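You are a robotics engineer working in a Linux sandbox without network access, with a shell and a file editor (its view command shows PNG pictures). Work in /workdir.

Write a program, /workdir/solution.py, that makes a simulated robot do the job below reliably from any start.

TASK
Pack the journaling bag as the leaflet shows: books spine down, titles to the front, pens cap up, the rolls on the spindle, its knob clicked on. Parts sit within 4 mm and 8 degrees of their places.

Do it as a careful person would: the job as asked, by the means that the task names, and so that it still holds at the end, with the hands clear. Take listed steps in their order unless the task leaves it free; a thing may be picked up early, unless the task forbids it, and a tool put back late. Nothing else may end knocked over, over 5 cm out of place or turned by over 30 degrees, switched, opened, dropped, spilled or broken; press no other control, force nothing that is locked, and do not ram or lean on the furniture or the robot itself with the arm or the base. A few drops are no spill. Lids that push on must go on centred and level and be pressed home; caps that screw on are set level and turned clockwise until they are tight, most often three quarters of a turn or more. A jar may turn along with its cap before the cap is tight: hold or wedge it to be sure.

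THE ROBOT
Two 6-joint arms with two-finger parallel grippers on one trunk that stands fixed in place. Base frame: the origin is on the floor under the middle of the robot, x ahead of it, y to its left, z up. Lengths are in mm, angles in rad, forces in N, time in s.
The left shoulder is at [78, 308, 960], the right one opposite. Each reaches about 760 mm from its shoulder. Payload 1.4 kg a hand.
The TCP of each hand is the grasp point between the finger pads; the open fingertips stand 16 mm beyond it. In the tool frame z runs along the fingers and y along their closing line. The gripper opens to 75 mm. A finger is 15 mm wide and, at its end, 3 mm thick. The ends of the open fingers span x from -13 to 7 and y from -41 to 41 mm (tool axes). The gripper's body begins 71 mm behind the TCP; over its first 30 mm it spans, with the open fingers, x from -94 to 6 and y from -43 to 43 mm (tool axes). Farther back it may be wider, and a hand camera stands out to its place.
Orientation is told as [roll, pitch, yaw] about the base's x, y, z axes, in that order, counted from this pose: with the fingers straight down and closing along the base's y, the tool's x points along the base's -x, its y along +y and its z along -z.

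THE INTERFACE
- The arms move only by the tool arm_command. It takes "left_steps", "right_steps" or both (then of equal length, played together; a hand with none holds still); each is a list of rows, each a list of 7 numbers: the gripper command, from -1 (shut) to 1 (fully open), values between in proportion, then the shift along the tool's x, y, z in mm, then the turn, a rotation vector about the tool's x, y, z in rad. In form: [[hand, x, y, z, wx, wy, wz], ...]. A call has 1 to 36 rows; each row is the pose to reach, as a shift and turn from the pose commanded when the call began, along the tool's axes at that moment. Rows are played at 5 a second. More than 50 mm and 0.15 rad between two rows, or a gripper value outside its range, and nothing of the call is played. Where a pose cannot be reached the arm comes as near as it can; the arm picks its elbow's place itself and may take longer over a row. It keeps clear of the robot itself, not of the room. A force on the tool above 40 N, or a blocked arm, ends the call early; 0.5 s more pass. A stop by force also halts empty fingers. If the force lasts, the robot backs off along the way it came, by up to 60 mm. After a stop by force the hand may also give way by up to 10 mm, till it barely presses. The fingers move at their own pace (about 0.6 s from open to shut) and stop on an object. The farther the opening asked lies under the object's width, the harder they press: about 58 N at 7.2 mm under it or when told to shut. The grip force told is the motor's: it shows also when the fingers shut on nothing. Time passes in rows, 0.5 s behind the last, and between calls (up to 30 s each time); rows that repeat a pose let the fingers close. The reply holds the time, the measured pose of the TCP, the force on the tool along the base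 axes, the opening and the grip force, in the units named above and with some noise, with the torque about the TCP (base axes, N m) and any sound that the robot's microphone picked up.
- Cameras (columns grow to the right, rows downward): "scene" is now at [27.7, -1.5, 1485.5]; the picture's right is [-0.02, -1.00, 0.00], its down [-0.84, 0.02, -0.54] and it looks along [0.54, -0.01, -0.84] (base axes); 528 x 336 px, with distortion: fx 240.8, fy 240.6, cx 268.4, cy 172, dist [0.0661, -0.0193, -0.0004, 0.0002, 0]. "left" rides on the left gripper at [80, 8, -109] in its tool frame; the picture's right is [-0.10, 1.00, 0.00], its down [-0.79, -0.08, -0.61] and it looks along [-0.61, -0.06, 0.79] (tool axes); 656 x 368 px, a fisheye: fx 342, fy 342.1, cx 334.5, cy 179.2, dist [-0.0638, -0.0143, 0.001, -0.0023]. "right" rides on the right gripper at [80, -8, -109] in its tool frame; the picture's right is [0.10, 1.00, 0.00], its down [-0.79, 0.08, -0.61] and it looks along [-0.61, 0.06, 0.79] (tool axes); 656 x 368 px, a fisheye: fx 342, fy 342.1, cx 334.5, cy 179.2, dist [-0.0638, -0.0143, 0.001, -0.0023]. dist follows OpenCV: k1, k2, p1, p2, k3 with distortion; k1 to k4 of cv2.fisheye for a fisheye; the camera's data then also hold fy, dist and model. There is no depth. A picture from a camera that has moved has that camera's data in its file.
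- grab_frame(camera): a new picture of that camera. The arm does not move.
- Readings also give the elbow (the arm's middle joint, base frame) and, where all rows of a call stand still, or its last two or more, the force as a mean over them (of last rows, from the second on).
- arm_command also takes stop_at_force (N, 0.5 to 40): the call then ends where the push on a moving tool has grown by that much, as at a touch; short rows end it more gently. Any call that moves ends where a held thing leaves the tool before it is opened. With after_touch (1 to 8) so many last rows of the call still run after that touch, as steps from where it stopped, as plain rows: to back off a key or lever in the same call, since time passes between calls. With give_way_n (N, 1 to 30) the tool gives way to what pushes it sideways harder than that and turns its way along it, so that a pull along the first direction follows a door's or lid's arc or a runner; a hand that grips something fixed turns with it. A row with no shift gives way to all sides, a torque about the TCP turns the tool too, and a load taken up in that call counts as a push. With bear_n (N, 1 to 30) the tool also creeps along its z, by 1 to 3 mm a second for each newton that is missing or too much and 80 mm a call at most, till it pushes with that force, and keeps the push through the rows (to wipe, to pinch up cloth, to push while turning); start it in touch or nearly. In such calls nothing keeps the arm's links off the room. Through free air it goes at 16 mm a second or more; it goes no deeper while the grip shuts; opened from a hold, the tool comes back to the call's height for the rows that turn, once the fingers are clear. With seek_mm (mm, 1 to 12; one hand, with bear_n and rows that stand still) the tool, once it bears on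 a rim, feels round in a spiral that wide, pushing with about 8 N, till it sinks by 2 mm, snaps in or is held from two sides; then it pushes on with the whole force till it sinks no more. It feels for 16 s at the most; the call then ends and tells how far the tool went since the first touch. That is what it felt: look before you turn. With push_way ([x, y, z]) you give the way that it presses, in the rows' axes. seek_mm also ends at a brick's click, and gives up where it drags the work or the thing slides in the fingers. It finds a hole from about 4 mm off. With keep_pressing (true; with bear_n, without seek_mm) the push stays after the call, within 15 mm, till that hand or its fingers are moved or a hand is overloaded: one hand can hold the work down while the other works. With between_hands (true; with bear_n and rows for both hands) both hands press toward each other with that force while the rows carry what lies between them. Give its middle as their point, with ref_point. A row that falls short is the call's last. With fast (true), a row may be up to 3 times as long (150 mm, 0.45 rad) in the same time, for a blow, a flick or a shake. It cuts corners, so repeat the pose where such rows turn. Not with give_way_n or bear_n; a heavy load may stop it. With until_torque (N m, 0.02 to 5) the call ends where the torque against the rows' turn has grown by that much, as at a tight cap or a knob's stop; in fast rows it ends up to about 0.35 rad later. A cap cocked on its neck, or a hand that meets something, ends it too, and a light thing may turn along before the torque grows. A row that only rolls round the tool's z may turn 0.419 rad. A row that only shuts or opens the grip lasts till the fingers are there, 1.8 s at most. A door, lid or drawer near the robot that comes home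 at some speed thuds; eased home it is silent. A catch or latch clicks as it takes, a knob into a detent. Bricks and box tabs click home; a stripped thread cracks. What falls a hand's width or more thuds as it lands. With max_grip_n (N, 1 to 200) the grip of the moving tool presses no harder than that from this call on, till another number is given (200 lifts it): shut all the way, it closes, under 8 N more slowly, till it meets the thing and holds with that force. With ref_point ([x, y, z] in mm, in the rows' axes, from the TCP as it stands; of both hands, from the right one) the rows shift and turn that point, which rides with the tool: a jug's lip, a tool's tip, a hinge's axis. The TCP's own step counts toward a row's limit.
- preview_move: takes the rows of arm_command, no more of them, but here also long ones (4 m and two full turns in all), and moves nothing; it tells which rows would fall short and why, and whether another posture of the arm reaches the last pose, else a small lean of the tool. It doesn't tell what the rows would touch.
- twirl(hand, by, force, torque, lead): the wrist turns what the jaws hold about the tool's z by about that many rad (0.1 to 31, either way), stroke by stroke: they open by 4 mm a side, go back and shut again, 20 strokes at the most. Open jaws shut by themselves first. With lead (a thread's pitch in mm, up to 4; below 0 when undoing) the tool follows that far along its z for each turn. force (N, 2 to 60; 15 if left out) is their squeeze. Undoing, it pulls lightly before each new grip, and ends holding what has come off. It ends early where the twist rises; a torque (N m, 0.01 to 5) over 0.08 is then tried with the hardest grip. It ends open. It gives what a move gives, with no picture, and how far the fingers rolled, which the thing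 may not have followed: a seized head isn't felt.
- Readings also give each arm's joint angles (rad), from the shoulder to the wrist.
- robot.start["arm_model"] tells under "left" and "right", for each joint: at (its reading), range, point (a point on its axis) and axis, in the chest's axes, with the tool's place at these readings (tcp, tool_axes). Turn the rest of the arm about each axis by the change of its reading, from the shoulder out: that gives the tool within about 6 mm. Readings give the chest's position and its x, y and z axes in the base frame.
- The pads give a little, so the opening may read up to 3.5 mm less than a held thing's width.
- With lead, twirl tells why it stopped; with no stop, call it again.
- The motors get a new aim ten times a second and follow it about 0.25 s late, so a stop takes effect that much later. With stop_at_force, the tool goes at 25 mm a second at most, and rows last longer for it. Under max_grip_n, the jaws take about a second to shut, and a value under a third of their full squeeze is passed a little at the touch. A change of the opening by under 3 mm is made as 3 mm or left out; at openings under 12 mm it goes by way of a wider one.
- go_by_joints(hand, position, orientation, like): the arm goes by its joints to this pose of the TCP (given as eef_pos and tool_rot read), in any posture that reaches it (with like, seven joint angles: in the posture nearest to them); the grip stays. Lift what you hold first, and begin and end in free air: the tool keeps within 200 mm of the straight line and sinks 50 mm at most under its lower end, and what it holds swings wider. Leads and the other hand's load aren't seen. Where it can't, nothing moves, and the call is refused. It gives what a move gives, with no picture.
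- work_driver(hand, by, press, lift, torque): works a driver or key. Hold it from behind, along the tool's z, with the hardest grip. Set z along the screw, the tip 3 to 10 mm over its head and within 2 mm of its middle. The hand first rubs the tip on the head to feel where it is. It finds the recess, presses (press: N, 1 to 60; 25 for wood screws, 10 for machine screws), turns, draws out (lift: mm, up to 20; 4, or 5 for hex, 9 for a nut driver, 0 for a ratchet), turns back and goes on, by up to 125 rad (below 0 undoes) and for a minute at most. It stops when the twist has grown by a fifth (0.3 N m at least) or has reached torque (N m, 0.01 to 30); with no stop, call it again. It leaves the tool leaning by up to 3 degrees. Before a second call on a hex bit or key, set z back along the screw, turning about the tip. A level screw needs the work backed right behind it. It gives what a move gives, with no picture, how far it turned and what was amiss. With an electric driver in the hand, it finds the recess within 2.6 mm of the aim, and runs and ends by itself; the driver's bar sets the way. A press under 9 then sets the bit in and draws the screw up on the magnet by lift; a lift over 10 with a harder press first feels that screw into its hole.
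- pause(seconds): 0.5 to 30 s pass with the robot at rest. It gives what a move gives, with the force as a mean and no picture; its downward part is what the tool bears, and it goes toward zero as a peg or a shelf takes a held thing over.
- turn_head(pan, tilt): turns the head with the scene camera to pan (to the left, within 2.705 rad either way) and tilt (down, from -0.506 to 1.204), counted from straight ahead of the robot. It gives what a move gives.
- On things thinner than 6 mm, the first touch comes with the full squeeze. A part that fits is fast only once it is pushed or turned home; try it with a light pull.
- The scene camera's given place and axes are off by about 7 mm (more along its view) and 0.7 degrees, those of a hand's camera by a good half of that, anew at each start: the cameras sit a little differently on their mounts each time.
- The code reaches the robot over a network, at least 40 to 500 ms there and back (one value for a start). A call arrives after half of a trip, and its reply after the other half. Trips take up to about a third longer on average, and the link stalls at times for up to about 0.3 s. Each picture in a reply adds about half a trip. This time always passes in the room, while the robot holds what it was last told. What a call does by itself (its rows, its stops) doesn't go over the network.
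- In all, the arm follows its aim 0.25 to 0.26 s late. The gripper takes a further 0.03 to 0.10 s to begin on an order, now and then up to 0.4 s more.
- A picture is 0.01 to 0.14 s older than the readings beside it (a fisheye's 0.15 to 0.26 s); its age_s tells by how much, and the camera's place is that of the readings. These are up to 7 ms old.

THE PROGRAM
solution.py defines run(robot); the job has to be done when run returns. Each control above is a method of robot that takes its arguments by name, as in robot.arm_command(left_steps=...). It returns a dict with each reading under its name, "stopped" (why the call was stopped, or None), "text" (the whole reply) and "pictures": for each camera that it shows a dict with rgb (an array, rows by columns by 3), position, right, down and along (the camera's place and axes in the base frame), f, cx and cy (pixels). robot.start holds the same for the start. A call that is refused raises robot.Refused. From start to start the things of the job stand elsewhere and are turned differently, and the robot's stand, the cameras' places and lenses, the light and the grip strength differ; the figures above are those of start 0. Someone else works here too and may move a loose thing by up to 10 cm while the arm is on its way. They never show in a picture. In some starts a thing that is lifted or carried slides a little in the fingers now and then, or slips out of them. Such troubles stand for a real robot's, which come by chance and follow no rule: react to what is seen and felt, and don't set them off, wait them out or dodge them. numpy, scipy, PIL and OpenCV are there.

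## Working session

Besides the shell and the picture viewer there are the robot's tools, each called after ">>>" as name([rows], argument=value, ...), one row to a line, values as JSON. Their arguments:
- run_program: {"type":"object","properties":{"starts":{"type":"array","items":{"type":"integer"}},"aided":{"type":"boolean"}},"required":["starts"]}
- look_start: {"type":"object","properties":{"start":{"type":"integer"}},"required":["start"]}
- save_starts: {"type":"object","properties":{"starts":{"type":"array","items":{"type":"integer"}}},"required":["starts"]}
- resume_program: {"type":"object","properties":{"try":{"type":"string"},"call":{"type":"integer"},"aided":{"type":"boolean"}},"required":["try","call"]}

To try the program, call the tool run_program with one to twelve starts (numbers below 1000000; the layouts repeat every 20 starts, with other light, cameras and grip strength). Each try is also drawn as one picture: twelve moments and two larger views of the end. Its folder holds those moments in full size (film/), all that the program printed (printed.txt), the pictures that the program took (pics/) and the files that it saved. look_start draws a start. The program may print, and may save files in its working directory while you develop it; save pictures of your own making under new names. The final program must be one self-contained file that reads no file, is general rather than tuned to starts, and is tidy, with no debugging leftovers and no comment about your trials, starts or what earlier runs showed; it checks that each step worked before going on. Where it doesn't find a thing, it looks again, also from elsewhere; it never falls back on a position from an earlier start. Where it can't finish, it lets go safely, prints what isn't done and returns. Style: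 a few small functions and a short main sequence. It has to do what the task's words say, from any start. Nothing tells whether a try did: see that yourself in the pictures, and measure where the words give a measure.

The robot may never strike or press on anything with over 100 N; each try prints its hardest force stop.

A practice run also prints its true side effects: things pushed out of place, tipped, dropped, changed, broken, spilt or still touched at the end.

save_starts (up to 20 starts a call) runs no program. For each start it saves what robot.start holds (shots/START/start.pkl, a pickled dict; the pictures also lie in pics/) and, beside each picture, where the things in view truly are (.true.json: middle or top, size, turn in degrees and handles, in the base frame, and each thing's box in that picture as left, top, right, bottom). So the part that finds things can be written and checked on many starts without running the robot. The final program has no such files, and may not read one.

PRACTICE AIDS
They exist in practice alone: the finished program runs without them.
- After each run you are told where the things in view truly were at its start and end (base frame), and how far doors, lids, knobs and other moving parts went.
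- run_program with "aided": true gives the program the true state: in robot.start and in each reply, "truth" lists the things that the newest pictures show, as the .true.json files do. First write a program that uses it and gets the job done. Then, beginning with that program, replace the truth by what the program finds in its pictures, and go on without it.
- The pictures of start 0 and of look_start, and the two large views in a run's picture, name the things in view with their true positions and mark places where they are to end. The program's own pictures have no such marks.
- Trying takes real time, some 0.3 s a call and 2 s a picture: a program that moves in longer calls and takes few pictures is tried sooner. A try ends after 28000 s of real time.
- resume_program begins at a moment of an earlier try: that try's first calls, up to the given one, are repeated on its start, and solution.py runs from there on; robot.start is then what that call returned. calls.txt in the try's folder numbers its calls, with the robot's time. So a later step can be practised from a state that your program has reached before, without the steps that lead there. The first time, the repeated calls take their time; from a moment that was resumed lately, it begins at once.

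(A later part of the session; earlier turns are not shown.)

```bash
cd /workdir; cat src/p9_job.py
```

```text
# ---------------------------------------------------------------- planning a part's way

ASKEW = pose_of([(0, 0, 0, *tip, turn) for tip in ((0, 0), (0.15, 0), (-0.15, 0), (0, 0.15), (0, -0.15)) for turn in (0, 0.25, -0.25)])


@dataclass
class Plan:
    """Which arm takes a part, with the tool's pose in the part's axes and the width gripped, and where to."""
    cost: float
    arm: Arm
    grip: np.ndarray
    width: float
    place: Place


def turned(pose, turns):
    """The poses in which a part looks the same; one that lies is not rolled by less than a quarter turn."""
    turns = turns if is_upright(pose) else min(turns, 4)
    return pose @ spin(2, np.arange(turns) * 2 * np.pi / turns)


def depth_of(part):
    """How deep a part stands in its hole."""
    return 0 if part.carrier is None else max(TOPS[part.carrier.name] - part.local[2, 3], 0)


def overhang(shape, pose):
    """How far above its middle a lying part has to be gripped for the fingers to stay off the table."""
    return 0 if is_upright(pose) else max(PAD + 1.5 - shape.height(pose) / 2, 0)


def rate_picks(room, arm, part, pose, depth):
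    """Where a loose part is hard to get at, the fingers may come out of square: it turns with them as they shut."""
    grips, poses = grips_for(part.shape), shift(z=overhang(part.shape, pose)) @ turned(pose, places()[part.name].turns)
    costs, square, _ = rate_holds(arm, grips, poses, room.obstacles(part), depth, 12)
    if depth or part.shape.round or not is_upright(pose) or (costs + grips.costs).min() < 5:
        return costs, square
    poses = poses[:, None] @ shift(z=part.shape.high[2] - 12) @ ASKEW @ shift(z=12 - part.shape.high[2])
    others, askew, _ = rate_holds(arm, grips, poses.reshape(-1, 4, 4), room.obstacles(part), 0, 16)
    return np.minimum(costs, others + 3), np.where((costs <= others + 3)[:, None, None], square, askew)


def rate_puts(room, arm, part, place, grips):
    pose = room.things[place.carrier].pose @ place.pose
    gaps = sorted({gap for gap in (0, 5, 10, 16, 22) if gap <= place.depth / 2} | {overhang(part.shape, pose)})
    return rate_holds(arm, grips, turned(pose, place.turns), room.obstacles(part), place.depth, 5, gaps)


def stations(room, part):
    """Where a part can be stood on its way: where it came from, or on a free place on top of the rack."""
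    if part.name in homes():
        return [homes()[part.name]]
    spots = [shift(x, y, RACK_Z) for x in (-60, 0, 60) for y in (-38.5, 0, 37.5)]
    balls = lambda spot: np.c_[apply(room.things['rack'].pose @ spot, [(0, 0, 30)]), 28]
    turns = places()[part.name].turns
    return [Place('rack', spot @ spin(2, np.pi / 2), 0, turns) for spot in spots if clearance(balls(spot), room.blocks(part)) > 0]


def berths(room, part):
    """The nearest free places on the table where a fallen part can be laid with its foot away from an arm, to be gripped at a slant."""
    if is_upright(part.pose):
        return []
    side, turn, out = grid([-1, 1], np.radians(np.arange(-60, 61, 20)), [280, 350, 420, 490]).T
    spots, half = shift(60, -300 * side, TABLE_Z) @ spin(2, turn) @ shift(out), part.shape.centre[2]
    balls = carried(spots, np.array([(half, 0, 15, 25), (0, 0, 15, 25), (-half, 0, 15, 35), (-half - 40, 0, 70, 45)]))
    front = min(apply(carrier.pose, carrier.shape.skin)[:, 0].min() for carrier in room.carriers)      # the table reaches this far
    spots = spots[(clearance(balls, room.obstacles(part)[1:]) > 0) & (spots[:, 0, 3] > front)]
    spots = spots[np.argsort(np.linalg.norm((spots - part.pose)[:, :2, 3], axis=1))[:6]]
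    return [Place('bag', inverse(room.things['bag'].pose) @ spot @ side_at(part, part.pose), 0, places()[part.name].turns) for spot in spots]


def plan_move(room, part, place):
    """The next move of a part: straight to its place, or to a station if that makes the way much easier."""
    grips = grips_for(part.shape)
    ways = [(arm, place, rate_puts(room, arm, part, place, grips)[0]) for arm in room.arms]

    def plan_from(pose, depth):
        picks, plans = {arm: rate_picks(room, arm, part, pose, depth) for arm in room.arms}, []
        for arm, target, costs in ways:
            costs = costs + grips.costs + picks[arm][0]
            best = costs.argmin()
            plans.append(Plan(costs[best], arm, inverse(pose) @ picks[arm][1][best] @ grips.poses[best], grips.widths[best], target))
        return min(plans, key=lambda plan: plan.cost)

    direct = plan_from(part.pose, depth_of(part))
    if direct.cost < 7 or depth_of(part):
        return direct
    for station in stations(room, part) + berths(room, part):
        onward = plan_from(room.things[station.carrier].pose @ station.pose, station.depth).cost + 3
        ways += [(arm, station, rate_puts(room, arm, part, station, grips)[0] + onward) for arm in room.arms if onward < direct.cost]
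    return plan_from(part.pose, 0)


# ---------------------------------------------------------------- taking a part

def confirm(room, arm, *things):
    """Look with a hand at what it holds and at some things, which have to be where they are thought to be."""
    missed = room.look(arm, *things, *filter(None, [arm.held])).missed
    for thing in things:
        if thing in missed:
            raise Missed(thing)


def slide(arm, pose, height, pace, touching=False):
    """Move the tool straight up or down to a height above a pose."""
    start = arm.true_pose(arm.meant)[2, 3] - pose[2, 3]
    heights = np.linspace(start, height, int(abs(height - start) / 8) + 2)
    arm.follow(column(arm, pose, heights[1:]), pace, touching)


def widest(room, arm, part, pose, openings, spare):
    """The first of some openings that leaves the fingers room to spare at and above a pose, or else the last."""
    joints, obstacles = column(arm, pose, (0, 15, 30, 45)), room.obstacles(part)[1:]
    roomy = [clearance(arm_balls(arm, joints, opening), obstacles).min() > spare for opening in openings[:-1]]
    return min(openings[np.argmax(roomy + [True])], WIDE_OPEN)


def pinched(arm, part):
    """A part's pose in the tool's axes once the fingers have centred it and set it square to themselves."""
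    local = inverse(arm.pose) @ part.pose
    across = unit(local[1, :3] * (1, 1, 0))
    across = local[:3, :3] @ (across if part.shape.round else across.round())
    turn = unit(np.cross(across, (0, 1, 0))) * np.arccos(min(across[1], 1))
    local = shift(z=PAD) @ pose_of(np.r_[0, 0, 0, turn]) @ shift(z=-PAD) @ local
    return shift(y=-local[1, 3]) @ local


def reach(room, part, plan):
    """Bring the open fingers down round a part."""
    arm = plan.arm
    arm.asked = widest(room, arm, part, part.pose @ plan.grip, plan.width + np.array([30, 22, 16]), 6)
    room.go(arm, part.pose @ plan.grip)
    if part not in room.look(arm, part).shown and part not in room.just_found:
        raise Missed(part)
    for leniency in (1, 1, 2):
        slide(arm, part.pose @ plan.grip, 0, 14)
        room.look(arm, part)
        miss = apply(inverse(part.pose @ plan.grip) @ arm.pose, [(0, 0, PAD)])[0] - (0, 0, PAD)
        if (np.abs(miss) < leniency * np.array([3, 4, 4])).all():
            return
        slide(arm, part.pose @ plan.grip, 12, 14)
    raise Mishap(f'the fingers do not get round the {part.name}')


def take(room, part, plan):
    """Grip a part and lift it clear of its hole."""
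    arm, depth, local = plan.arm, depth_of(part), pinched(plan.arm, part)
    arm.set_grip(0, max_grip_n=20 if part.name in (*ROLLS, 'eraser') else 200)
    if not max(1, plan.width - 6) < arm.opening < plan.width + 4:
        raise Mishap(f'the grip on the {part.name} has failed', part)
    if part.name == 'eraser':       # it gives in the grip
        squeeze = (arm.opening / (part.shape.high - part.shape.low)) ** np.abs(local[1, :3]).round()
        part.shape = part.shape.moved(np.diag([*squeeze, 1]))
    part.rest = part.carrier, part.local
    part.put(local, adjoint(inverse(local)) * (0.8, 0.2, 0.8, 0.003, 0.012, 0.003), arm)
    arm.held, arm.gripped = part, arm.opening
    slide(arm, arm.true_pose(arm.meant), depth + 15, 10)
    confirm(room, arm)


# ---------------------------------------------------------------- setting a part into its place

LEAN, SET_BACK = 0.14, 3.0          # how far a part leans about each axis to enter its hole, and how far back its foot lands
BOOK_LEAN, BOOK_SET_BACK = 0.09, 5.0        # the same along a book
BEAR = 3.0                          # the force that a foot bears down with
# The pulls on a foot, toward the hole and across.
DRAW = np.array([(2.7, 0), (2.7, 1), (2.7, -1), (2.7, 0)])
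CIRCLE = np.array([(0, -1.8), (-1.8, 0), (0, 1.8), (0.5, 0)])


def choose_entry(insertion):
    """How a part is to lean, where its foot is to land and which way it is drawn then, so that one edge of it leads
    into the hole. A book dips one end well into its slot. The knob has the hole itself, and leans the other way.
    Ways that have been tried are less welcome."""
    part, arm, options = insertion.part, insertion.arm, []
    most = np.full(2, -LEAN) if part.name == 'knob' else LEAN * np.minimum(1, 20 / insertion.foot)
    shares = (0,) if part.name in ROLLS else (1, 0.7, 0.45, 0.2, 0)
    for angle, share in itertools.product(np.arange(1, 9, 1 if part.shape.round else 2) * np.pi / 4, shares):
        way = np.array([np.cos(angle), np.sin(angle)])
        lean, landing = np.sqrt(2) * share * most * way, -SET_BACK * insertion.firmness * share ** 0.6 * way
        if part.name in BOOKS:
            lean[0], landing[0] = BOOK_LEAN * np.sign(way[0]), -BOOK_SET_BACK * np.sign(way[0])
        joints, forced = insertion.reach_for(lean, [(*landing, 8, 1), (*-0.3 * landing, 0, 1.1)])
        cost = np.exp((2 - insertion.room_at(joints).min()) / 2) + np.exp(-arm.leeway(joints).min() / 0.05) + 15 * forced.max()
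        cost += 0.5 * sum(np.allclose(way, other) for other in insertion.tried)
        cost += 0.08 * max(insertion.rise_under(DRAW[0, 0] * way, joints[-1]) + 10, 0) * (part.name in BOOKS)
        options.append((2 * share ** 0.7 - cost + RANDOM.uniform(0, 0.2), lean, landing, way))
    return best_first(options)[0][1:]


class Insertion:
    """A held part on its way into a place."""
    UPRIGHT = np.zeros(2)

    def __init__(self, room, arm, place):
        self.room, self.arm, self.part, self.carrier = room, arm, arm.held, room.things[place.carrier]
        held = Grips(inverse(self.part.local)[None], np.array([arm.opening]), np.zeros(1))
        (self.cost,), (pose,), (self.gap,) = rate_puts(room, arm, self.part, place, held)
        self.seat, self.depth = inverse(self.carrier.pose) @ pose, place.depth
        self.foot = np.ptp(self.part.shape.skin[self.part.shape.skin[:, 2] < 1, :2], axis=0)
        self.firmness, self.tried, self.aside = 1.5 if self.part.name == 'knob' else 1, [], np.zeros(2)

    @property
    def mouth(self):
        return self.carrier.pose @ self.seat @ shift(*self.aside, self.depth)

    @property
    def tool(self):
        """The tool's pose with the part's foot in the hole's mouth."""
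        return self.mouth @ inverse(self.part.local)

    @property
    def offset(self):
        """Where the part's foot is across the mouth."""
        return (inverse(self.mouth) @ self.part.pose)[:2, 3]

    @property
    def height(self):
        return (self.part.pose - self.mouth)[2, 3]

    def reach_for(self, lean, stages):
        """Reach for some stages: the place of the foot over the mouth, and the share of the lean."""
        stages = np.array(stages, float)
        poses = self.mouth @ pose_of(np.c_[stages[:, :3], np.outer(stages[:, 3], (-lean[1], lean[0], 0))])
        return reach_for(self.arm, poses @ inverse(self.part.local), self.part.local[:3, 3], LEANS)

    def joints_for(self, lean, stages):
        return self.reach_for(lean, stages)[0]

    def room_at(self, joints):
        """The room left round the hand and the part, but for its foot."""
        balls = arm_balls(self.arm, joints, self.arm.opening, self.part)
        return clearance(balls[:, balls[-1, :, 2] > self.mouth[2, 3] + 12], [self.room.clutter, *self.room.blocks()])

    def rise_under(self, pull, joints):
        """How far the part's foot rises when the soft arm pulls it sideways."""
        lead, = self.arm.give(joints[None], self.part.local[:3, 3], [self.mouth[:3, :2] @ pull])
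        return np.diff((forward(self.arm.side, [joints, joints + lead]) @ self.part.local)[:, 2, 3])[0]

    def push(self, lean, stages, pace, driven=False):
        """Go through some stages in touch; each ends with the force that the foot is to push with."""
        joints, forces = self.joints_for(lean, stages), np.array(stages, float)[:, 4:] @ self.mouth[:3, :3].T
        leads = self.arm.give(joints, self.part.local[:3, 3], forces)
        self.arm.follow(joints + leads, pace, touching=True, drive=leads[-1] * driven)

    def hover(self, lean, landing):
        """Line the part up on the side where it has most room, and bring it down to just above its landing."""
        heights, above = np.linspace(max(self.height, 14), 14, 4), max(9, 7 + np.abs(lean) @ self.foot / 2)
        ways = [[(*aside, height, 0) for height in heights] for aside in grid(*[(0, -6, 6)] * 2)]
        way = min(ways, key=lambda way: np.exp(-self.room_at(self.joints_for(lean, way)) / 4).mean() + 0.006 * np.hypot(*way[0][:2]))
        for _ in range(3):
            if np.linalg.norm(self.offset - way[0][:2]) > max(2.5, self.room_at(self.joints_for(lean, way)).min() - 4):
                self.arm.follow(self.joints_for(lean, way[:1]), 7)
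        self.arm.follow(self.joints_for(lean, way + [(*landing, above, 1)]), 7)
        confirm(self.room, self.arm, self.carrier)
        return self.height < above + 9

    def draw(self, lean, way, pulls, bear):
        """Pull at the part's foot, some way and across it."""
        pulls = self.firmness * np.array(pulls) @ [way, way[::-1] * (-1, 1)]
        self.push(lean, [(0, 0, -2, 1, *pull, -bear) for pull in pulls], 5, driven=True)

    def enter(self, ahead):
        """Set the part's foot on the hole, or some way ahead of it, draw it across until it drops in, and right the part.
        Tells whether it went in. A book is not pressed down till then, since it would turn in the fingers and jam."""
        lean, landing, way = choose_entry(self)
        self.tried.append(way)
        self.aside = ahead * way * (lean.any() and self.part.name not in BOOKS)
        if not self.hover(lean, landing):
            return False
        bear = BEAR * self.firmness
        early = 0 if self.part.name in BOOKS else bear
        self.push(lean, [(*landing, height, 1, 0, 0, -force) for height, force in ((3, 0), (-2, 0), (-2, early))], 3)
        if lean.any():
            self.draw(lean, way, DRAW, early)
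        else:
            confirm(self.room, self.arm, self.carrier)
            way = unit(-self.offset)
            for pulls in (2 / 3 * DRAW, CIRCLE):
                if self.height > -4:
                    self.draw(lean, way, pulls, bear)
        self.push(lean, [(0, 0, -4, 0, *0.4 * bear * way * lean.any(), -bear), (0, 0, -9, 0, 0, 0, -1 - bear)], 5)
        return self.height < -min(self.depth / 2, 12)

    def sink(self):
        """Push the part down as far as the hand can go with it. Tells whether it is deep enough to drop home."""
        for extra in (0 if self.gap else 5, 12, 20):
            slide(self.arm, self.tool, self.gap - self.depth - extra, 6, touching=True)
            if self.height < self.gap - self.depth + 4:
                return True
        return self.height + self.depth < min(self.gap + 9, max(self.depth / 2, 9))

    def press(self, force):
        self.push(self.UPRIGHT, [(0, 0, -self.depth, 0, 0, 0, -force)], 7)

    def click(self):
        """Press the part on a little harder each time. Tells whether it was heard to snap on, or else holds against a light pull."""
        for force in (10, 14, 18, 23, 30):
            if not self.part.snapped and not self.arm.slipped and np.linalg.norm(self.offset) < 6:
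                with contextlib.suppress(Mishap):       # a hard push ends with the arm told to be blocked
                    self.press(force)
        self.press(0.5)
        if not self.part.snapped:
            seated = self.height
            for force in (-2, -4.5):
                if self.height < seated + 4:
                    self.press(force)
            self.part.snapped = self.height < seated + 4
            self.press(0)
        return self.part.snapped

    def carry_out(self):
        self.room.go(self.arm, self.tool)
        confirm(self.room, self.arm, self.carrier)
        for ahead in (0, 0, 4, 4, 0, 4):
            entered = not self.depth or self.enter(ahead) or self.part.snapped
            if entered and (self.click() if self.part.name == 'knob' and self.depth else self.sink()):
                return
            slide(self.arm, self.tool, max(12, self.height + 15), 7, touching=True)
            self.part.loosen(0.3 * self.room.doubt(self.part))
        raise Mishap(f'the {self.part.name} does not go in', self.carrier)


def release(room, arm):
    """Open the fingers as wide as there is room for, and lift them clear."""
    arm.set_grip(widest(room, arm, arm.held, arm.pose, arm.opening + np.array([20, 14, 10, 7]), 2))
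    arm.unload()
    slide(arm, arm.true_pose(arm.meant), 50, 12)


def put(room, insertion):
    """Set a held part into a place, let go of it and see how it stands; a knob that holds needs no look."""
    insertion.carry_out()
    arm, part, carrier = insertion.arm, insertion.part, insertion.carrier
    if insertion.depth:
        room.stand(part, carrier, insertion.seat)
    else:
        room.stand(part, None, carrier.pose @ insertion.seat)
    release(room, arm)
    if not part.snapped:
        confirm(room, arm, carrier, part)


def is_packed(part):
    place = places()[part.name]
    if not part.found or part.carrier is None or part.carrier.name != place.carrier:
        return False
    if part.name == 'knob':
        return part.snapped
    error = inverse(place.pose) @ part.local
    return np.linalg.norm(part.shape.middle(error) - part.shape.centre) < 3.5 and error[2, 2] > np.cos(np.radians(7))


# ---------------------------------------------------------------- the job

TRIES = 10
HOPELESS = 30       # a move that costs more than this would hit something


def recover(room, mishap):
    """Get the hands clear after a mishap, and give up the place of the thing that is in doubt."""
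    print(f'Trying again: {mishap}.')
    for arm in room.arms:
        if arm.has_dropped:
            room.lose(arm.held)
            arm.unload()
    if mishap.thing:
        room.lose(mishap.thing)
    for arm in room.arms:
        if not arm.parked:
            if not arm.held and not arm.asked:
                arm.set_grip(arm.opening + 12)
            with contextlib.suppress(Mishap):
                slide(arm, arm.pose, 80, 12, touching=True)
            arm.sync()


def to_station(room, part):
    insertions = [Insertion(room, part.carrier, station) for station in stations(room, part)]
    if not insertions:
        raise Mishap(f'there is no place to set the {part.name} down')
    return min(insertions, key=lambda insertion: insertion.cost)


def pack(room, part):
    """Bring a part to its place in the bag, by way of a station if need be. Tells whether it is there."""
    plan, failures = None, 0
    for _ in range(TRIES):
        try:
            room.find_again(part)
            if is_packed(part):
                return True
            if part.carrier not in room.arms:
                plan, failures = plan_move(room, part, places()[part.name]), 0
                if plan.cost > HOPELESS:
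                    return False
                reach(room, part, plan)
                take(room, part, plan)
            insertion = Insertion(room, plan.arm, plan.place)
            put(room, insertion if failures < 2 and insertion.cost < HOPELESS else to_station(room, part))
        except Mishap as mishap:
            failures += not isinstance(mishap, Missed)
            recover(room, mishap)
            if failures > 3 and not part.found:
                break
    return is_packed(part)


def put_back(room, arm):
    """Get rid of a part that can't be packed: into a station, or else set down where it was picked up."""
    part = arm.held
    with contextlib.suppress(Mishap):
        room.find_again(part)
        put(room, to_station(room, part))
    if arm.held:
        carrier, local = part.rest
        tool = (local if carrier is None else carrier.pose @ local) @ inverse(part.local)
        with contextlib.suppress(Mishap):
            room.go(arm, tool)
            slide(arm, tool, 0, 7, touching=True)
        room.lose(part)
        with contextlib.suppress(Mishap):
            release(room, arm)


def pack_all(room, names):
    """Pack some parts in their order. Those that can't be packed for now are returned."""
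    left = []
    for name in names:
        if name in STACK and set(left) & set(STACK) or not pack(room, room.things[name]):
            left.append(name)
        for arm in room.arms:
            if arm.held:
                put_back(room, arm)
    return left


def find_all(room):
    """Find everything. What is learnt from a carrier that is moved meanwhile is wrong, so then it starts afresh."""
    for _ in range(4):
        try:
            views = room.survey()
        except Mishap as mishap:
            recover(room, mishap)
        else:
            return room.find_parts([room.things[name] for name in places() if name not in homes()], views)
    raise Mishap('the things can not be made out')


def run(robot):
    room, left = Room(robot), list(places())
    try:
        find_all(room)
        left = pack_all(room, pack_all(room, left))
        for arm in room.arms:
            room.park(arm)
    except Mishap as mishap:
        print(f'Giving up: {mishap}.')
    print('Not packed: ' + ', '.join(left) if left else 'The bag is packed.')
```

```bash
cd /workdir; sed -n '1,400p' runs/027_start100/notes.txt | awk -F'[][]' '$2>=112 && $2<=160' | cut -c1-220; echo ......; awk -F'[][]' '$2>=600' runs/027_start100/notes.txt | cut -c1-220
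```

```text
[114]   look r bag:0.50/1396/1.5 rack:0.59/239/0.6 sketch:0.33/834/1.6 cream :0.35/132/4.2 black :0.43/121/1.6 knob:0.42>0.49/64/0.4 correc:0.56/160/0.4
[114] PACKED sketchbook [-1.1  0.1  0.3] [0.  0.3]
[114] ===== travel journal
[114] PLAN travel journal left 7.7 w16 [ -7.4  -0.  109.1] [ 0.9 -0.  -0.4] bag [-45.   57.3]
[117]   look l bag:0.41>0.48/373/2.2 rack:0.55/94/0.5 travel:0.51/222/1.0
[119]   look l bag:0.35>0.45/293/2.3 rack:0.64/627/0.6 travel:0.45>0.50/627/3.1 correc:0.54/62/0.5
[122]   look l bag:0.39>0.44/290/1.8 rack:0.64/632/0.5 travel:0.47/587/2.9 correc:0.53/67/0.3
[125]   look l bag:0.36/295/1.8 rack:0.64/520/0.7 travel:0.42/486/1.5
[128]   look l bag:0.34>0.37/342/1.4 rack:0.60/128/0.8 travel:0.42>0.52/565/11.2 correc:0.50/65/0.5
[128] taken 15.6 [ 8.4 -0.1  3.2 -0.3  3.9  0.5]
[128] insertion cost 40.6 gap 16
[128] insertion cost 0.5 gap 0
[130]   look l bag:0.37/394/1.3 rack:0.61/87/0.3 travel:0.53/567/0.4 correc:0.51/89/0.2
[132]   look l bag:0.38/363/0.5 rack:0.61/348/0.6 travel:0.55/567/0.8 correc:0.47/77/0.4
[132]    hover [5.  2.1] [-5.2 -8. ] xyz [ 5.7 -2.3 10.2] deg [ 6.8 -4.1 -0.4] F [ 2.9 -0.1 -1.6]
[133]    push [ 5.   2.1 -2.   1.   0.   0.   0. ] xyz [4.1 4.  7.8] deg [ 8.3 -5.4  0.4] F [-0.5  0.3  2. ]
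[134]    push [ 0.   0.  -2.   1.  -1.9 -1.9  0. ] xyz [-0.9 -4.6  7.4] deg [ 6.9 -5.7  0.6] F [ 0.6 -0.5  1.3]
[135]    push [ 0.  0. -9.  0.  0.  0. -4.] xyz [-5.7 -2.1 -1.7] deg [-0.9  0.1  0.9] F [-0.8  0.6  5.9]
[135] ENTER travel journal False
[136]    slide 13.260693066771523 [-0.4  4.  13.3] [ 3.7 -0.2 -3.2]
[138]   look l bag:0.38/339/1.2 rack:0.62/348/0.7 travel:0.53/594/6.3 correc:0.54/72/0.6
[138]    hover [5.  2.1] [-5.2 -8. ] xyz [ 3.5  1.2 12.4] deg [ 7.7 -3.5  0.2] F [ 2.9 -0.7 -1.9]
[139]    push [ 5.   2.1 -2.   1.   0.   0.   0. ] xyz [3.6 3.6 7.4] deg [ 8.6 -4.8  0.3] F [-0.5  0.4  3. ]
[140]    push [ 0.   0.  -2.   1.  -1.9 -1.9  0. ] xyz [-4.2 -3.6  7.1] deg [ 7.3 -5.1  0.4] F [-2.3 -0.8  1.6]
[141]    push [ 0.  0. -9.  0.  0.  0. -4.] xyz [-6.2 -2.2 -1.7] deg [-0.6  0.7  0.5] F [ 1.4 -0.2  6. ]
[141] ENTER travel journal False
[142]    slide 13.322488264337153 [ 1.2  2.8 28.5] [-2.8 -0.2 -1.2]
[144]   look l bag:0.41/435/1.7 rack:0.63/403/0.6 travel:0.49/624/4.7 correc:0.48/89/0.3
[144]    hover [-5.   2.1] [ 5.2 -8. ] xyz [-9.6  1.2 16.5] deg [7.7 7.3 0.2] F [ 0.3  0.6 -1.2]
[145]    push [-5.   2.1 -2.   1.   0.   0.   0. ] xyz [ 4.1  4.7 11.1] deg [ 9.3  3.4 -0.6] F [0.7 0.7 0.7]
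[146]    push [ 0.   0.  -2.   1.   1.9 -1.9  0. ] xyz [ 9.6 -7.   4.6] deg [ 6.9  2.2 -0.3] F [-0.7  0.4 -0.1]
[147]    push [ 0.  0. -9.  0.  0.  0. -4.] xyz [  5.3  -5.4 -14.5] deg [-0.4  0.4 -0.7] F [-3.7 -1.6  0.8]
[147] ENTER travel journal True
[148]    slide -27 [ -2.3  -3.2 -14.9] [-3.5 -1.  -2.1]
[149]    slide -34 [ -2.1  -3.  -16.2] [-0.3  0.1  1.1]
[150]    slide -42 [ -2.6  -2.7 -19.1] [-4.9  0.6  3.3]
[150] SINK travel journal True xyz [  7.7  -3.1 -18.7] deg [-0.4 -2.7  0.2] F [-4.9  0.6  3.3]
[153]   look l bag:0.26>0.30/278/4.4 rack:0.43/44/0.4 travel:0.50/204/0.4
[153] PLAN travel journal right 470.7 w16 [ 40.  -0. 115.] [-0.9  0.  -0.5] bag [-45.   57.3]
[153] FAILED travel journal [45.1 -0.4 -8.9] [-7.9  0.2]
[153] ===== teal roll
[153] PLAN teal roll left 8.6 w41 [-0.  -0.  18.7] [-0.  0. -1.] rack [ 60.  -38.5]
[156]   look l rack:0.07>0.74/114/5.8 teal r:0.78/711/2.6 cream :0.70/347/1.1 black :0.62/126/2.0 knob:0.53/163/0.9
[158]   look l rack:0.31>0.73/166/4.2 teal r:0.72/737/1.5 cream :0.71/243/0.8 knob:0.54/182/0.3
......
[600]   look r bag:0.45>0.48/423/5.7 block:0.63/773/0.9 purple:0.62/439/0.3 leafle:0.55/503/0.5
[603]   look r bag:0.45/550/1.3 block:0.61/630/0.8 purple:0.59/397/2.9 leafle:0.62/479/0.3
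[603] taken 11.4 [ 0.  -0.  -1.2  0.1  1.1 -0.1]
[603] insertion cost 0.3 gap 0
[605]   look r bag:0.31>0.33/646/4.3 rack:0.19>0.56/354/6.2 purple:0.48/367/1.3
[607]   look r bag:0.38/871/1.5 purple:0.43/332/2.5
[607]    hover [ 2.1 -2.1] [-8.  8.] xyz [ 2.  -2.3  7.9] deg [-8.  -7.6  0.3] F [1.8 0.5 0.7]
[608]    push [ 2.1 -2.1 -2.   1.   0.   0.  -3. ] xyz [ 1.6 -2.  -3.5] deg [-7.9 -7.7 -0.2] F [1.8 0.4 5.1]
[609]    push [ 0.   0.  -2.   1.  -1.9  1.9 -3. ] xyz [-3.9  4.2 -9.1] deg [-7.2 -7.   0.1] F [ 3.2 -0.4  1.9]
[610]    push [ 0.  0. -9.  0.  0.  0. -4.] xyz [ -2.    2.  -21.5] deg [-0.4  1.   0.8] F [1.  1.2 0.4]
[610] ENTER purple pen True
[611]    slide -50 [ -0.5   0.8 -47.7] [1.2 0.6 3.5]
[611] SINK purple pen True xyz [ -0.4   1.6 -47.7] deg [0.3 0.  0.2] F [1.2 0.6 3.5]
[614]   look r bag:0.39>0.42/1167/1.8 rack:0.67/186/0.7 purple:0.31/222/2.9
[614] PACKED purple pen [ 0.3  1.2 -0. ] [1. 0.]
[614] ===== travel journal
[614] PLAN travel journal right 298.4 w16 [ 40.   0. 115.] [-0.9  0.  -0.5] bag [-45.   57.3]
[614] FAILED travel journal [44.1 -0.5 -8.8] [-7.8  0.1]
```

```bash
cd /workdir; cat src/p8_room.py; cat dev/hook.py
```

```text
# ---------------------------------------------------------------- finding and following the things

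CARRIERS = tuple(TOPS)
WORK_AREA = (180, 780, -650, 650)
GLANCES = ((0, 1.0), (-0.5, 0.9), (0.5, 0.9), (0, 1.15))        # the head's pan and tilt
HEAD_SPREAD = np.array([5, 5, 7, 0.01, 0.01, 0.01])
SURE = 0.3          # an outline counts as found when this share of it shows


def best_first(scored):
    return sorted(scored, key=lambda entry: -entry[0])


def leading(guesses, count, apart):
    """The best few of some scored poses, each some way apart from the better ones, or pointing another way."""
    poses = []
    for _, pose in best_first(guesses):
        if len(poses) < count and all(np.linalg.norm((pose - other)[:3, 2:] * (50, 1)) >= apart for other in poses):
            poses.append(pose)
    return poses


def sides_of(part):
    """How a part may rest with its middle over the origin: upright or, if it may have been dropped, lying with its foot toward x."""
    turns = [np.eye(4)]
    if part.rest and part.name not in (*BOOKS, *STACK):
        turns += [spin(1, -np.pi / 2) @ spin(2, roll) for roll in (np.pi / 2, 0)[:1 if part.shape.round else 2]]
    return [shift(z=part.shape.height(turn) / 2) @ turn @ shift(*-part.shape.centre) for turn in turns]


def side_at(part, pose):
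    return max(sides_of(part), key=lambda side: abs(side[2, :3] @ pose[2, :3]))


def stances_of(part):
    """A part's sides, each in the headings that it is sought in."""
    upright = np.arange(0, 2 * np.pi / places()[part.name].turns - 0.01, np.pi / 4)
    return np.concatenate([spin(2, upright if is_upright(side) else np.arange(24) * np.pi / 12) @ side for side in sides_of(part)])


class Room:
    """The robot and what it knows of the things before it."""

    def __init__(self, robot):
        self.robot, self.belief, self.clutter = robot, Belief(), Clutter()
        self.arms = [Arm(robot, self.belief, name) for name in ('left', 'right')]
        self.arms[1].mate, self.arms[0].mate = self.arms
        self.neck = Node(self.belief, np.eye(4), np.zeros(6))
        self.head = Node(self.belief, np.eye(4), HEAD_SPREAD, self.neck)
        shapes = {'bag': bag_shape(), 'rack': rack_shape(), 'block': block_shape(), 'leaflet': leaflet_shape()} | part_shapes()
        self.things = {name: Thing(self.belief, name, shape) for name, shape in shapes.items()}
        self.carriers = [self.things[name] for name in CARRIERS]
        self.large = [self.things['leaflet'], *self.carriers]
        self.just_found = []
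        for name, home in homes().items():
            self.stand(self.things[name], self.things[home.carrier], home.pose)

    def forget(self):
        """Give up all that has been learnt from the pictures."""
        self.clutter = Clutter()
        self.head.put(np.eye(4), HEAD_SPREAD, self.neck)
        for arm in self.arms:
            arm.forget()
        for thing in self.large:
            self.lose(thing)

    def stand(self, part, carrier, local):
        """Take a part to stand on the table, or on the bottom of its hole, where it can lean but little."""
        if carrier is None:
            part.put(local, level_spread(part.shape, local, 4, 0.3, 0.002, 0.08))
        else:
            tips = np.minimum(0.025, 0.3 / part.shape.high[1::-1])
            part.put(local, [0.7, 0.7, 0.3, *tips, 0 if part.shape.round else 0.01], carrier)

    def known(self, without=None):
        return [thing for thing in self.things.values() if thing is not without and thing.found
                and (thing.carrier not in self.carriers or thing.carrier.found)]

    def hands(self):
        return [(arm.shape, arm.pose) for arm in self.arms]

    def scene(self, without=None):
        return [(thing.shape, thing.pose) for thing in self.known(without)]

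    def blocks(self, without=None):
        return [block for thing in self.known(without) if thing.carrier not in self.arms for block in blocks_of(thing)]

    def obstacles(self, without=None):
        """All there is to keep clear of; a thing that is lost gets a wide berth."""
        known, berth = self.known(), (100, 100, 0)
        lost = [Block(thing.pose, thing.shape.low - berth, thing.shape.high + berth) for thing in self.things.values() if thing not in known]
        return [TABLE, self.clutter, *TRUNK, *self.blocks(without), *lost]

    # Moving about

    def go(self, arm, goal):
        """Bring a tool to a pose, or as near above it as there is room, with the other arm out of the way."""
        for other in self.arms:
            if other is not arm:
                self.park(other)
        arm.parked = False
        arm.follow(route(arm, goal, self.obstacles()))

    def park(self, arm):
        if not arm.parked:
            arm.follow(route(arm, shift(190, -510 * arm.side, 1050) @ spin(2, -arm.side) @ DOWN, self.obstacles()))
            arm.parked = True

    # Following what has been found

    def fit(self, view, camera, thing, extra=np.zeros(6)):
        view.pose, view.hands = camera.pose, self.hands()
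        spread = self.belief.spread_of(thing.slope_from(camera)) + covariance(extra)
        return fit_outline(view, thing.shape, thing.pose, spread, self.scene(thing), strict=thing in self.carriers)

    def doubt(self, thing):
        """How far a thing may have been nudged, or have slid in the fingers."""
        if thing.carrier in self.arms:
            along = np.r_[thing.local[:3, 2] * (6, 0, 6), 0, 0, 0]
            return adjoint(inverse(shift(z=-PAD) @ thing.local)) @ np.c_[np.diag([1.5, 0.2, 1.5, 0.003, 0.1, 0.003]), along]
        if thing.carrier is None:
            return level_spread(thing.shape, thing.pose, 5, 0, 0, 10 / thing.shape.radius ** 1.1)
        return sigmas(1, 4, 0.03, 0)

    def track(self, view, camera, thing):
        """Bring a thing's pose up to date from a view, and note there whether it is shown or missed."""
        fit, held = self.fit(view, camera, thing), thing.carrier in self.arms
        if fit.length < 60:
            return
        if held or fit.quality < SURE + 0.17:
            other = self.fit(view, camera, thing, self.doubt(thing))
            needed = max(SURE + 0.05, (1.15 if held else 1.25) * fit.quality, fit.quality + 0.08)
            if other.quality > needed and other.length > min(2 * thing.shape.radius + 60, 300):
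                thing.loosen(self.doubt(thing))
                fit = other
        as_expected = np.abs(fit.step * (1, 1, 1, 100, 100, 100)).max() < 3
        if fit.quality > SURE and not as_expected:
            self.belief.fuse(thing.slope_from(camera), fit.info, fit.pull, final=False)
            fit = self.fit(view, camera, thing)
        leniency = 0.5 if thing in self.just_found else 0.8 if thing.name in (*CARRIERS, 'knob') else 1
        if fit.quality > SURE * (leniency if as_expected else 1):
            self.belief.fuse(thing.slope_from(camera), fit.info, fit.pull)
            view.shown.append(thing)
        elif fit.length > 3 * thing.shape.radius:
            view.missed.append(thing)

    def look(self, arm, *parts):
        """Take a picture with a hand's camera and follow in it the carriers, some parts and the loose things."""
        view = View(arm.photo(), arm.camera.pose, self.hands())
        known = self.known()
        for thing in dict.fromkeys([*self.carriers, *parts, *[thing for thing in known if thing.carrier is None]]):
            if thing in known:
                self.track(view, arm.camera, thing)
        return view

    def look_at(self, target, used=(), *parts, close=False):
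        """Look at a point with the nearer of the hands that can, or with the empty one."""
        for arm in sorted(self.arms, key=lambda arm: np.linalg.norm(arm_base(arm.side)[:3, 3] - target) + 150 * arm.parked + 500 * bool(arm.held)):
            pose = vantage(arm, target, close, self.obstacles(), used)
            if pose is not None:
                self.go(arm, pose)
                return self.chart(self.look(arm, *parts))
        raise Mishap('there is no way to look there')

    def glance(self, pan, tilt):
        """Take a picture with the head's camera, with both arms out of the way."""
        for arm in self.arms:
            self.park(arm)
        self.robot.turn_head(pan=pan, tilt=tilt)
        picture = self.robot.grab_frame(camera='scene')['pictures']['scene']
        self.neck.put(given_pose(picture), HEAD_SPREAD / 4)
        return View(picture, self.head.pose, self.hands())

    def chart(self, view):
        view.screen(self.scene())
        self.clutter.carve(view)
        self.clutter.update(self.blocks())
        return view

    # Finding things

    def find_large(self, things):
        """Find those of some large things that are missing, as the head sees them with what they hold. Returns the views."""
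        views = []
        for glance in GLANCES:
            missing = [thing for thing in things if not thing.found]
            if missing:
                views.append(self.glance(*glance))
                for thing in missing:
                    self.find_with_load(views[-1], thing)
                self.chart(views[-1])
        return views

    def find_with_load(self, view, carrier):
        parts = [part for part in self.things.values() if part.found and part.carrier is carrier]
        shape = Shape(*carrier.shape.solids, *[solid.moved(part.local) for part in parts for solid in part.shape.solids])
        view.screen(self.scene())
        headings, needed = (np.arange(-138, -41, 12), 0.5) if carrier.name == 'leaflet' else (np.arange(0, 360, 12), SURE)
        guesses = search(view, shape, WORK_AREA, spin(2, np.radians(headings)), 220, FAR)
        spread = covariance(sigmas(12, 7, 0.012, 0.1))
        fit, pose = max([(fit_outline(view, shape, pose, spread, self.scene()), pose) for pose in leading(guesses, 12, 0)],
                        key=lambda entry: entry[0].quality)
        if fit.quality > needed:
            pose = pose @ pose_of(fit.step)
            carrier.put(on_table(*pose[:2, 3], heading(pose)), sigmas(15, 0.3, 0.002, 0.05))
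            self.track(view, self.head, carrier)

    def calibrate(self, arm):
        """Learn the errors of an arm and its camera from views of its fingers and of the carriers."""
        views = []
        for name in ('bag', 'bag', 'rack' if arm.side < 0 else 'block', 'bag'):
            pose = vantage(arm, self.things[name].pose[:3, 3] + (0, 0, 50), False, self.obstacles(), views)
            if pose is None:
                continue
            self.go(arm, pose)
            if not views:
                slope = -adjoint(arm.camera.local) @ arm.camera.slope_from(arm)
                fit = fit_outline(View(arm.photo(), arm.camera.pose, []), arm.shape, arm.pose, self.belief.spread_of(slope), [])
                if fit.quality > SURE:
                    self.belief.fuse(slope, fit.info, fit.pull)
            views.append(self.chart(self.look(arm)))
        return views

    def sweep(self, spots, views, most):
        """Look over some spots of the table, each time where they have been seen least well. Adds to the views."""
        spots = spots[clearance(np.pad(spots, ((0, 0), (0, 1)))[:, None], self.blocks()) > 14]
        nearness = np.exp(-np.square(spots[:, None] - spots).sum(-1) / 70 ** 2)
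        need = 1 - sum((view.sharpness(spots) for view in views), np.zeros(len(spots)))
        for _ in range(most if len(spots) else 0):
            urge = nearness @ np.maximum(need, 0) / nearness.sum(1).max()
            if urge.max() < 0.12:
                break
            views.append(self.look_at(spots[urge.argmax()], views[-3:]))
            need -= views[-1].sharpness(spots) + 0.5 * nearness[urge.argmax()]

    def surroundings(self, centres, reach, level=0.0):
        spots = grid(np.arange(*WORK_AREA[:2], 25.0), np.arange(*WORK_AREA[2:], 25.0), [TABLE_Z + level + 16])
        offsets = (spots[:, None, :2] - np.array(centres)[:, :2]) / reach
        return spots[(np.linalg.norm(offsets, axis=-1) < 1).any(1)]

    def survey(self):
        """Find the carriers and get to know both arms while looking over the table. Returns the hands' views."""
        self.forget()
        before, views = self.find_large(self.large)[0], []
        if not all(carrier.found for carrier in self.carriers):
            raise Mishap('the bag, the rack or the block is not to be seen')
        spots = self.surroundings([carrier.pose[:3, 3] for carrier in self.carriers], (190, 290))
        for arm in self.arms:
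            own = self.calibrate(arm)[1:]
            self.sweep(spots[(spots[:, 1] - self.carriers[0].pose[1, 3]) * arm.side < 0], own, 7)
            views += own
        after = self.glance(*GLANCES[0])
        for carrier in self.carriers:
            if sameness(before, after, apply(carrier.pose, carrier.shape.skin[::20])) < 0.9:
                raise Missed(carrier)
        return views

    def judge(self, part, views, pose):
        """Appraise a part near a pose. The knob is as brown as the table, so the run of its edges counts as well."""
        if part.name != 'knob':
            return appraise(views, part.shape, pose, self.scene())
        traced, pose = retrace(views, lit_knob_shape(), pose)
        return (traced + appraise(views, lit_knob_shape(), pose, self.scene())[0]) / 2, pose

    def is_free(self, part, pose):
        """Whether a part could rest at a pose: on something, and not within anything."""
        middle = np.append(part.shape.middle(pose), 0)[None]
        below = middle - (0, 0, part.shape.height(pose) / 2 + 8, 0)
        return clearance(below, [TABLE, *self.blocks()]) < 0 and clearance(middle, self.blocks()) > 2

    def find_parts(self, parts, views, level=0.0):
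        """Find parts that rest at a level above the table in some views: the large ones first, and of those alike the plainest."""
        guesses = {part: [] for part in parts}
        for view, part in itertools.product(views, parts):
            shape, cell, pattern = (lit_knob_shape(), 70, Trace) if part.name == 'knob' else (part.shape, 100, Patch)
            guesses[part] += search(view, shape, WORK_AREA, shift(z=level) @ stances_of(part), cell, 520, pattern)
        for radius in sorted({part.shape.radius for part in parts}, reverse=True):
            ranked = []
            for part in [part for part in parts if part.shape.radius == radius]:
                free = leading([guess for guess in guesses[part] if self.is_free(part, guess[1])], 12 * len(sides_of(part)), 20)
                ranked += best_first([(*self.judge(part, views, pose), part) for pose in free])[:3]
            for score, pose, part in best_first(ranked):
                if not part.found and self.is_free(part, pose):
                    self.settle(part, score, pose, level)

    def settle(self, part, score, pose, level):
        """Take a part to rest where it has a good score; a middling one calls for closer looks."""
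        views = []
        while 0.24 < score < 0.45 and len(views) < 2:
            views.append(self.look_at(part.shape.middle(pose), views, close=True))
            seen, pose = self.judge(part, views[-1:], pose)
            score = (score + seen) / 2
        if score > 0.35:
            side = side_at(part, pose)
            pose = pose @ inverse(side)
            self.stand(part, None, shift(z=level) @ on_table(*pose[:2, 3], heading(pose)) @ side)
            self.clutter.update(self.blocks())

    def lose(self, thing):
        """Give up a thing's place; a part that has left the hand is first looked for where it stood."""
        thing.found, thing.lost_at = False, thing.shape.middle(thing.pose)
        if thing.carrier in self.arms:
            thing.carrier, thing.local = thing.rest

    def stands_at(self, part, carrier, local):
        """Tells whether a closer look shows a part at a place in a carrier, or on the table."""
        before, views = (part.carrier, part.local), []
        for _ in range(3):
            self.stand(part, carrier, local)
            views.append(self.look_at(apply(part.pose, [part.shape.centre * (1, 1, 1.6)])[0], views, part, close=True))
            if part in views[-1].shown and carrier not in views[-1].missed:
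                return True
        (part.carrier, part.local), part.found = before, False
        if sum(carrier in view.missed for view in views) > sum(carrier in view.shown for view in views):
            raise Missed(carrier)
        return False

    def find_again(self, part):
        """Find those of the carriers and a part that are missing."""
        self.just_found = []
        missing = [thing for thing in (*self.carriers, part) if not thing.found]
        for thing in missing:
            (self.find_part if thing is part else self.find_carrier)(thing)
        self.just_found = missing

    def find_carrier(self, carrier):
        """Find a carrier with the head. If a hand doesn't see it there too, the arms are not known as well as was thought."""
        self.find_large([carrier])
        if not carrier.found or carrier not in self.look_at(carrier.pose[:3, 3] + (0, 0, 50)).shown:
            for arm in self.arms if carrier.found else ():
                self.belief.loosen(arm.slots, 0.2 * arm.SPREAD)
            raise Mishap(f'the {carrier.name} is not to be seen', carrier)

    def find_part(self, part):
        """Look for a part: in its place if it was lost there, where it stood last, on the carriers near by, and ever farther round."""
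        place, last, views = places()[part.name], np.array([part.pose[:3, 3], part.lost_at]), []
        bag, below = self.things[place.carrier], np.c_[last[:, :2], [(TABLE_Z, 0)] * 2]
        if np.linalg.norm((bag.pose @ place.pose)[:2, 3] - part.lost_at[:2]) < 50 and self.stands_at(part, bag, place.pose):
            return
        if part.ever_found and self.stands_at(part, part.carrier, part.local):
            return
        searches = [(last, 110, TOPS[carrier.name], 3) for carrier in self.carriers if clearance(below, blocks_of(carrier)) < 15]
        searches += [(last, 130, 0, 4), ([carrier.pose[:3, 3] for carrier in self.carriers], (230, 330), 0, 16)]
        for centres, reach, level, most in searches:
            self.sweep(self.surroundings(centres, reach, level), views, most)
            self.find_parts([part], views, level)
            if part.found:
                return
        raise Mishap(f'the {part.name} is not to be seen')


# ================================================================ development hook
import pickle, time, traceback, sys, os
np.set_printoptions(suppress=True, linewidth=170, precision=1)
LOG = []; REAL = {}; SHOTS = []; LASTFIT = []; STATE = {}
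NOTES = open('notes.txt', 'w') if 'run_path' in __name__ else sys.stdout
def say(*a): print(f'[{len(LOG)}]', *a, flush=True, file=NOTES)
class Spy:
    def __init__(s, robot): s.r, s.start, s.Refused = robot, robot.start, robot.Refused
    def __getattr__(s, name):
        if name.startswith('__'): raise AttributeError(name)
        def call(**kw):
            t0 = time.time(); r = getattr(s.r, name)(**kw); REAL[name] = REAL.get(name, 0) + time.time() - t0
            slim = dict(r)
            if 'pictures' in r: slim['pictures'] = {k: {**p, 'rgb': None} for k, p in r['pictures'].items()}
            LOG.append((name, kw, slim)); s.last = r
            for line in r.get('text', '').split('\n'):
                if any(w in line.lower() for w in ('sound', 'click', 'thud', 'heard', 'microphone', 'left the', 'slip', 'leant')): say('TEXT', line[:200])
            if r.get('stopped'): say('STOPPED', r['stopped'])
            return r
        return call
    def __reduce__(s): return (int, (0,))
def wrap(owner, name, after=None, before=None):
    old = getattr(owner, name) if not isinstance(owner, dict) else owner[name]
    def new(*a, **k):
        if before: before(*a, **k)
        r = old(*a, **k)
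        if after: after(r, *a, **k)
        return r
    setattr(owner, name, new) if not isinstance(owner, dict) else owner.__setitem__(name, new)
wrap(Room, 'fit', lambda fit, *a: LASTFIT.append(fit))
def after_track(ok, room, view, camera, thing):
    if not SHOTS or SHOTS[-1]['call'] != len(LOG): SHOTS.append(dict(call=len(LOG), fits={}))
    s = SHOTS[-1]; fit = LASTFIT[0] if len(LASTFIT) == 1 or LASTFIT[-1].quality < LASTFIT[0].quality else LASTFIT[-1]
    s['fits'][thing.name] = (fit.quality, fit.length, max([f.step for f in LASTFIT if f.quality > 0.9 * fit.quality] or [fit.step], key=np.linalg.norm), LASTFIT[0].quality); LASTFIT.clear()
    s['camera'] = camera.pose; s['poses'] = {t.name: t.pose for t in room.known()}; s['arms'] = [(a.side, a.opening, a.pose) for a in room.arms]
wrap(Room, 'track', after_track)
def fits(named=()): return ' '.join(f"{n[:6]}:{f'{q0:.2f}>' if q > q0 * 1.07 else ''}{q:.2f}/{l:.0f}/{np.linalg.norm(st[:3]):.1f}" for n, (q, l, st, q0) in SHOTS[-1]['fits'].items() if l > 60 or n in named)
wrap(Room, 'look', lambda r, room, arm, *p: say('  look', arm.name[0], fits([t.name for t in p])))
wrap(globals(), 'appraise', lambda r, views, shape, pose, scene: r[0] > 0.25 and say('  appraise', len(views), f'{shape.radius:.0f} {r[0]:.2f}', r[1][:2, 3]))
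wrap(globals(), 'retrace', lambda r, views, shape, pose: r[0] > 0.25 and say('  retrace', len(views), f'{r[0]:.2f}', r[1][:2, 3]))
wrap(Room, 'find_parts', lambda r, room, parts, views, *a: [say('found' if t.found else 'MISSING', t.name, t.pose[:2, 3], np.degrees(heading(t.pose)).round()) for t in parts])
wrap(globals(), 'plan_move', lambda p, room, part, place: say('PLAN', part.name, p.arm.name, f'{p.cost:.1f} w{p.width:.0f}', p.grip[:3, 3], p.grip[:3, 2], p.place.carrier, p.place.pose[:2, 3]))
wrap(globals(), 'take', lambda r, room, part, plan, *a: say('taken', f'{plan.arm.opening:.1f}', step_of(inverse(plan.grip) @ inverse(part.local)) * (1, 1, 1, 57, 57, 57)))
def offs(i): s = step_of(inverse(i.mouth) @ i.part.pose); return f'xyz {s[:3]} deg {np.degrees(s[3:])} F {i.arm.force}'
wrap(Insertion, '__init__', lambda r, i, *a: say('insertion', f'cost {i.cost:.1f} gap {i.gap}'))
ENTRIES = []
def state(i): return np.r_[step_of(inverse(i.mouth) @ i.part.pose), i.arm.force]
wrap(Insertion, 'hover', lambda r, i, lean, landing: (say('   hover', landing, np.degrees(lean), offs(i)), ENTRIES[-1].update(lean=lean, landing=landing, steps=[state(i)], joints=i.arm.joints, local=i.part.local, mouth=i.mouth, side=i.arm.side)))
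wrap(Insertion, 'push', lambda r, i, lean, stages, *a, **k: (say('   push', np.array(stages[-1], float), offs(i)), ENTRIES[-1].setdefault('steps', []).append(state(i))))
wrap(Insertion, 'enter', lambda r, i, *a: (say('ENTER', i.part.name, r), ENTRIES[-1].update(ok=r)), lambda i, *a: ENTRIES.append(dict(name=i.part.name, carrier=i.carrier.name, call=len(LOG), P=(LEAN, SET_BACK, BEAR, *DRAW[1]))))
wrap(Insertion, 'sink', lambda r, i: say('SINK', i.part.name, r, offs(i)))
wrap(Insertion, 'click', lambda r, i: say('CLICK', r, offs(i)))
wrap(globals(), 'slide', lambda r, arm, pose, height, pace, touching=False: touching and say('   slide', height, f'{(arm.pose - pose)[:3, 3]}', arm.force))
wrap(globals(), 'recover', None, lambda room, m: say('MISHAP', m))
def after_pack(ok, room, part):
    e = step_of(inverse(places()[part.name].pose) @ part.local); say('PACKED' if ok else 'FAILED', part.name, e[:3], np.degrees(e[3:5])); dump()
wrap(globals(), 'pack', after_pack, lambda room, part: (say('=====', part.name), checkpoint(room)))
wrap(globals(), 'sameness', lambda r, *a: say(f'  sameness {r:.3f}'))
def register():
    import types
    m = types.ModuleType('<run_path>'); m.__dict__.update(globals()); sys.modules['<run_path>'] = m
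def checkpoint(room):
    if 'run_path' in __name__:
        register(); keep = room.clutter.points, {n: (t.shape, t.free_shape) for n, t in room.things.items()}; room.clutter.points = None
        for t in room.things.values(): t.shape = t.free_shape = None
        pickle.dump(room, open(f'ck_{len(LOG)}.pkl', 'wb')); room.clutter.points = keep[0]
        for n, t in room.things.items(): t.shape, t.free_shape = keep[1][n]
def restore(robot, folder, call):
    register(); room = pickle.load(open(f'/workdir/runs/{folder}/ck_{call}.pkl', 'rb'))
    room.robot = robot; LOG.extend([None] * call); room.clutter.points = Clutter().points
    shapes = {'leaflet': leaflet_shape(), 'bag': bag_shape(), 'rack': rack_shape(), 'block': block_shape()} | part_shapes()
    for n, t in room.things.items(): t.shape = t.free_shape = shapes[n]
    for a in room.arms: a.robot = robot
    return room
def dump():
    if 'run_path' in __name__: pickle.dump(dict(start={k: v for k, v in STATE['start'].items() if k != 'pictures'}, log=LOG, shots=SHOTS, entries=ENTRIES), open('log.pkl', 'wb'))
_run = run
def run(robot):
    spy = Spy(robot); t0 = time.time(); STATE['start'] = robot.start
    try: globals().get('experiment', _run)(spy)
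    except BaseException: print("CRASH"); traceback.print_exc(file=NOTES)
    print(f'end real {time.time() - t0:.0f}s cpu {time.process_time():.0f}s rss {__import__("resource").getrusage(0).ru_maxrss // 1000}', {k: round(v) for k, v in REAL.items()})
    dump()
```

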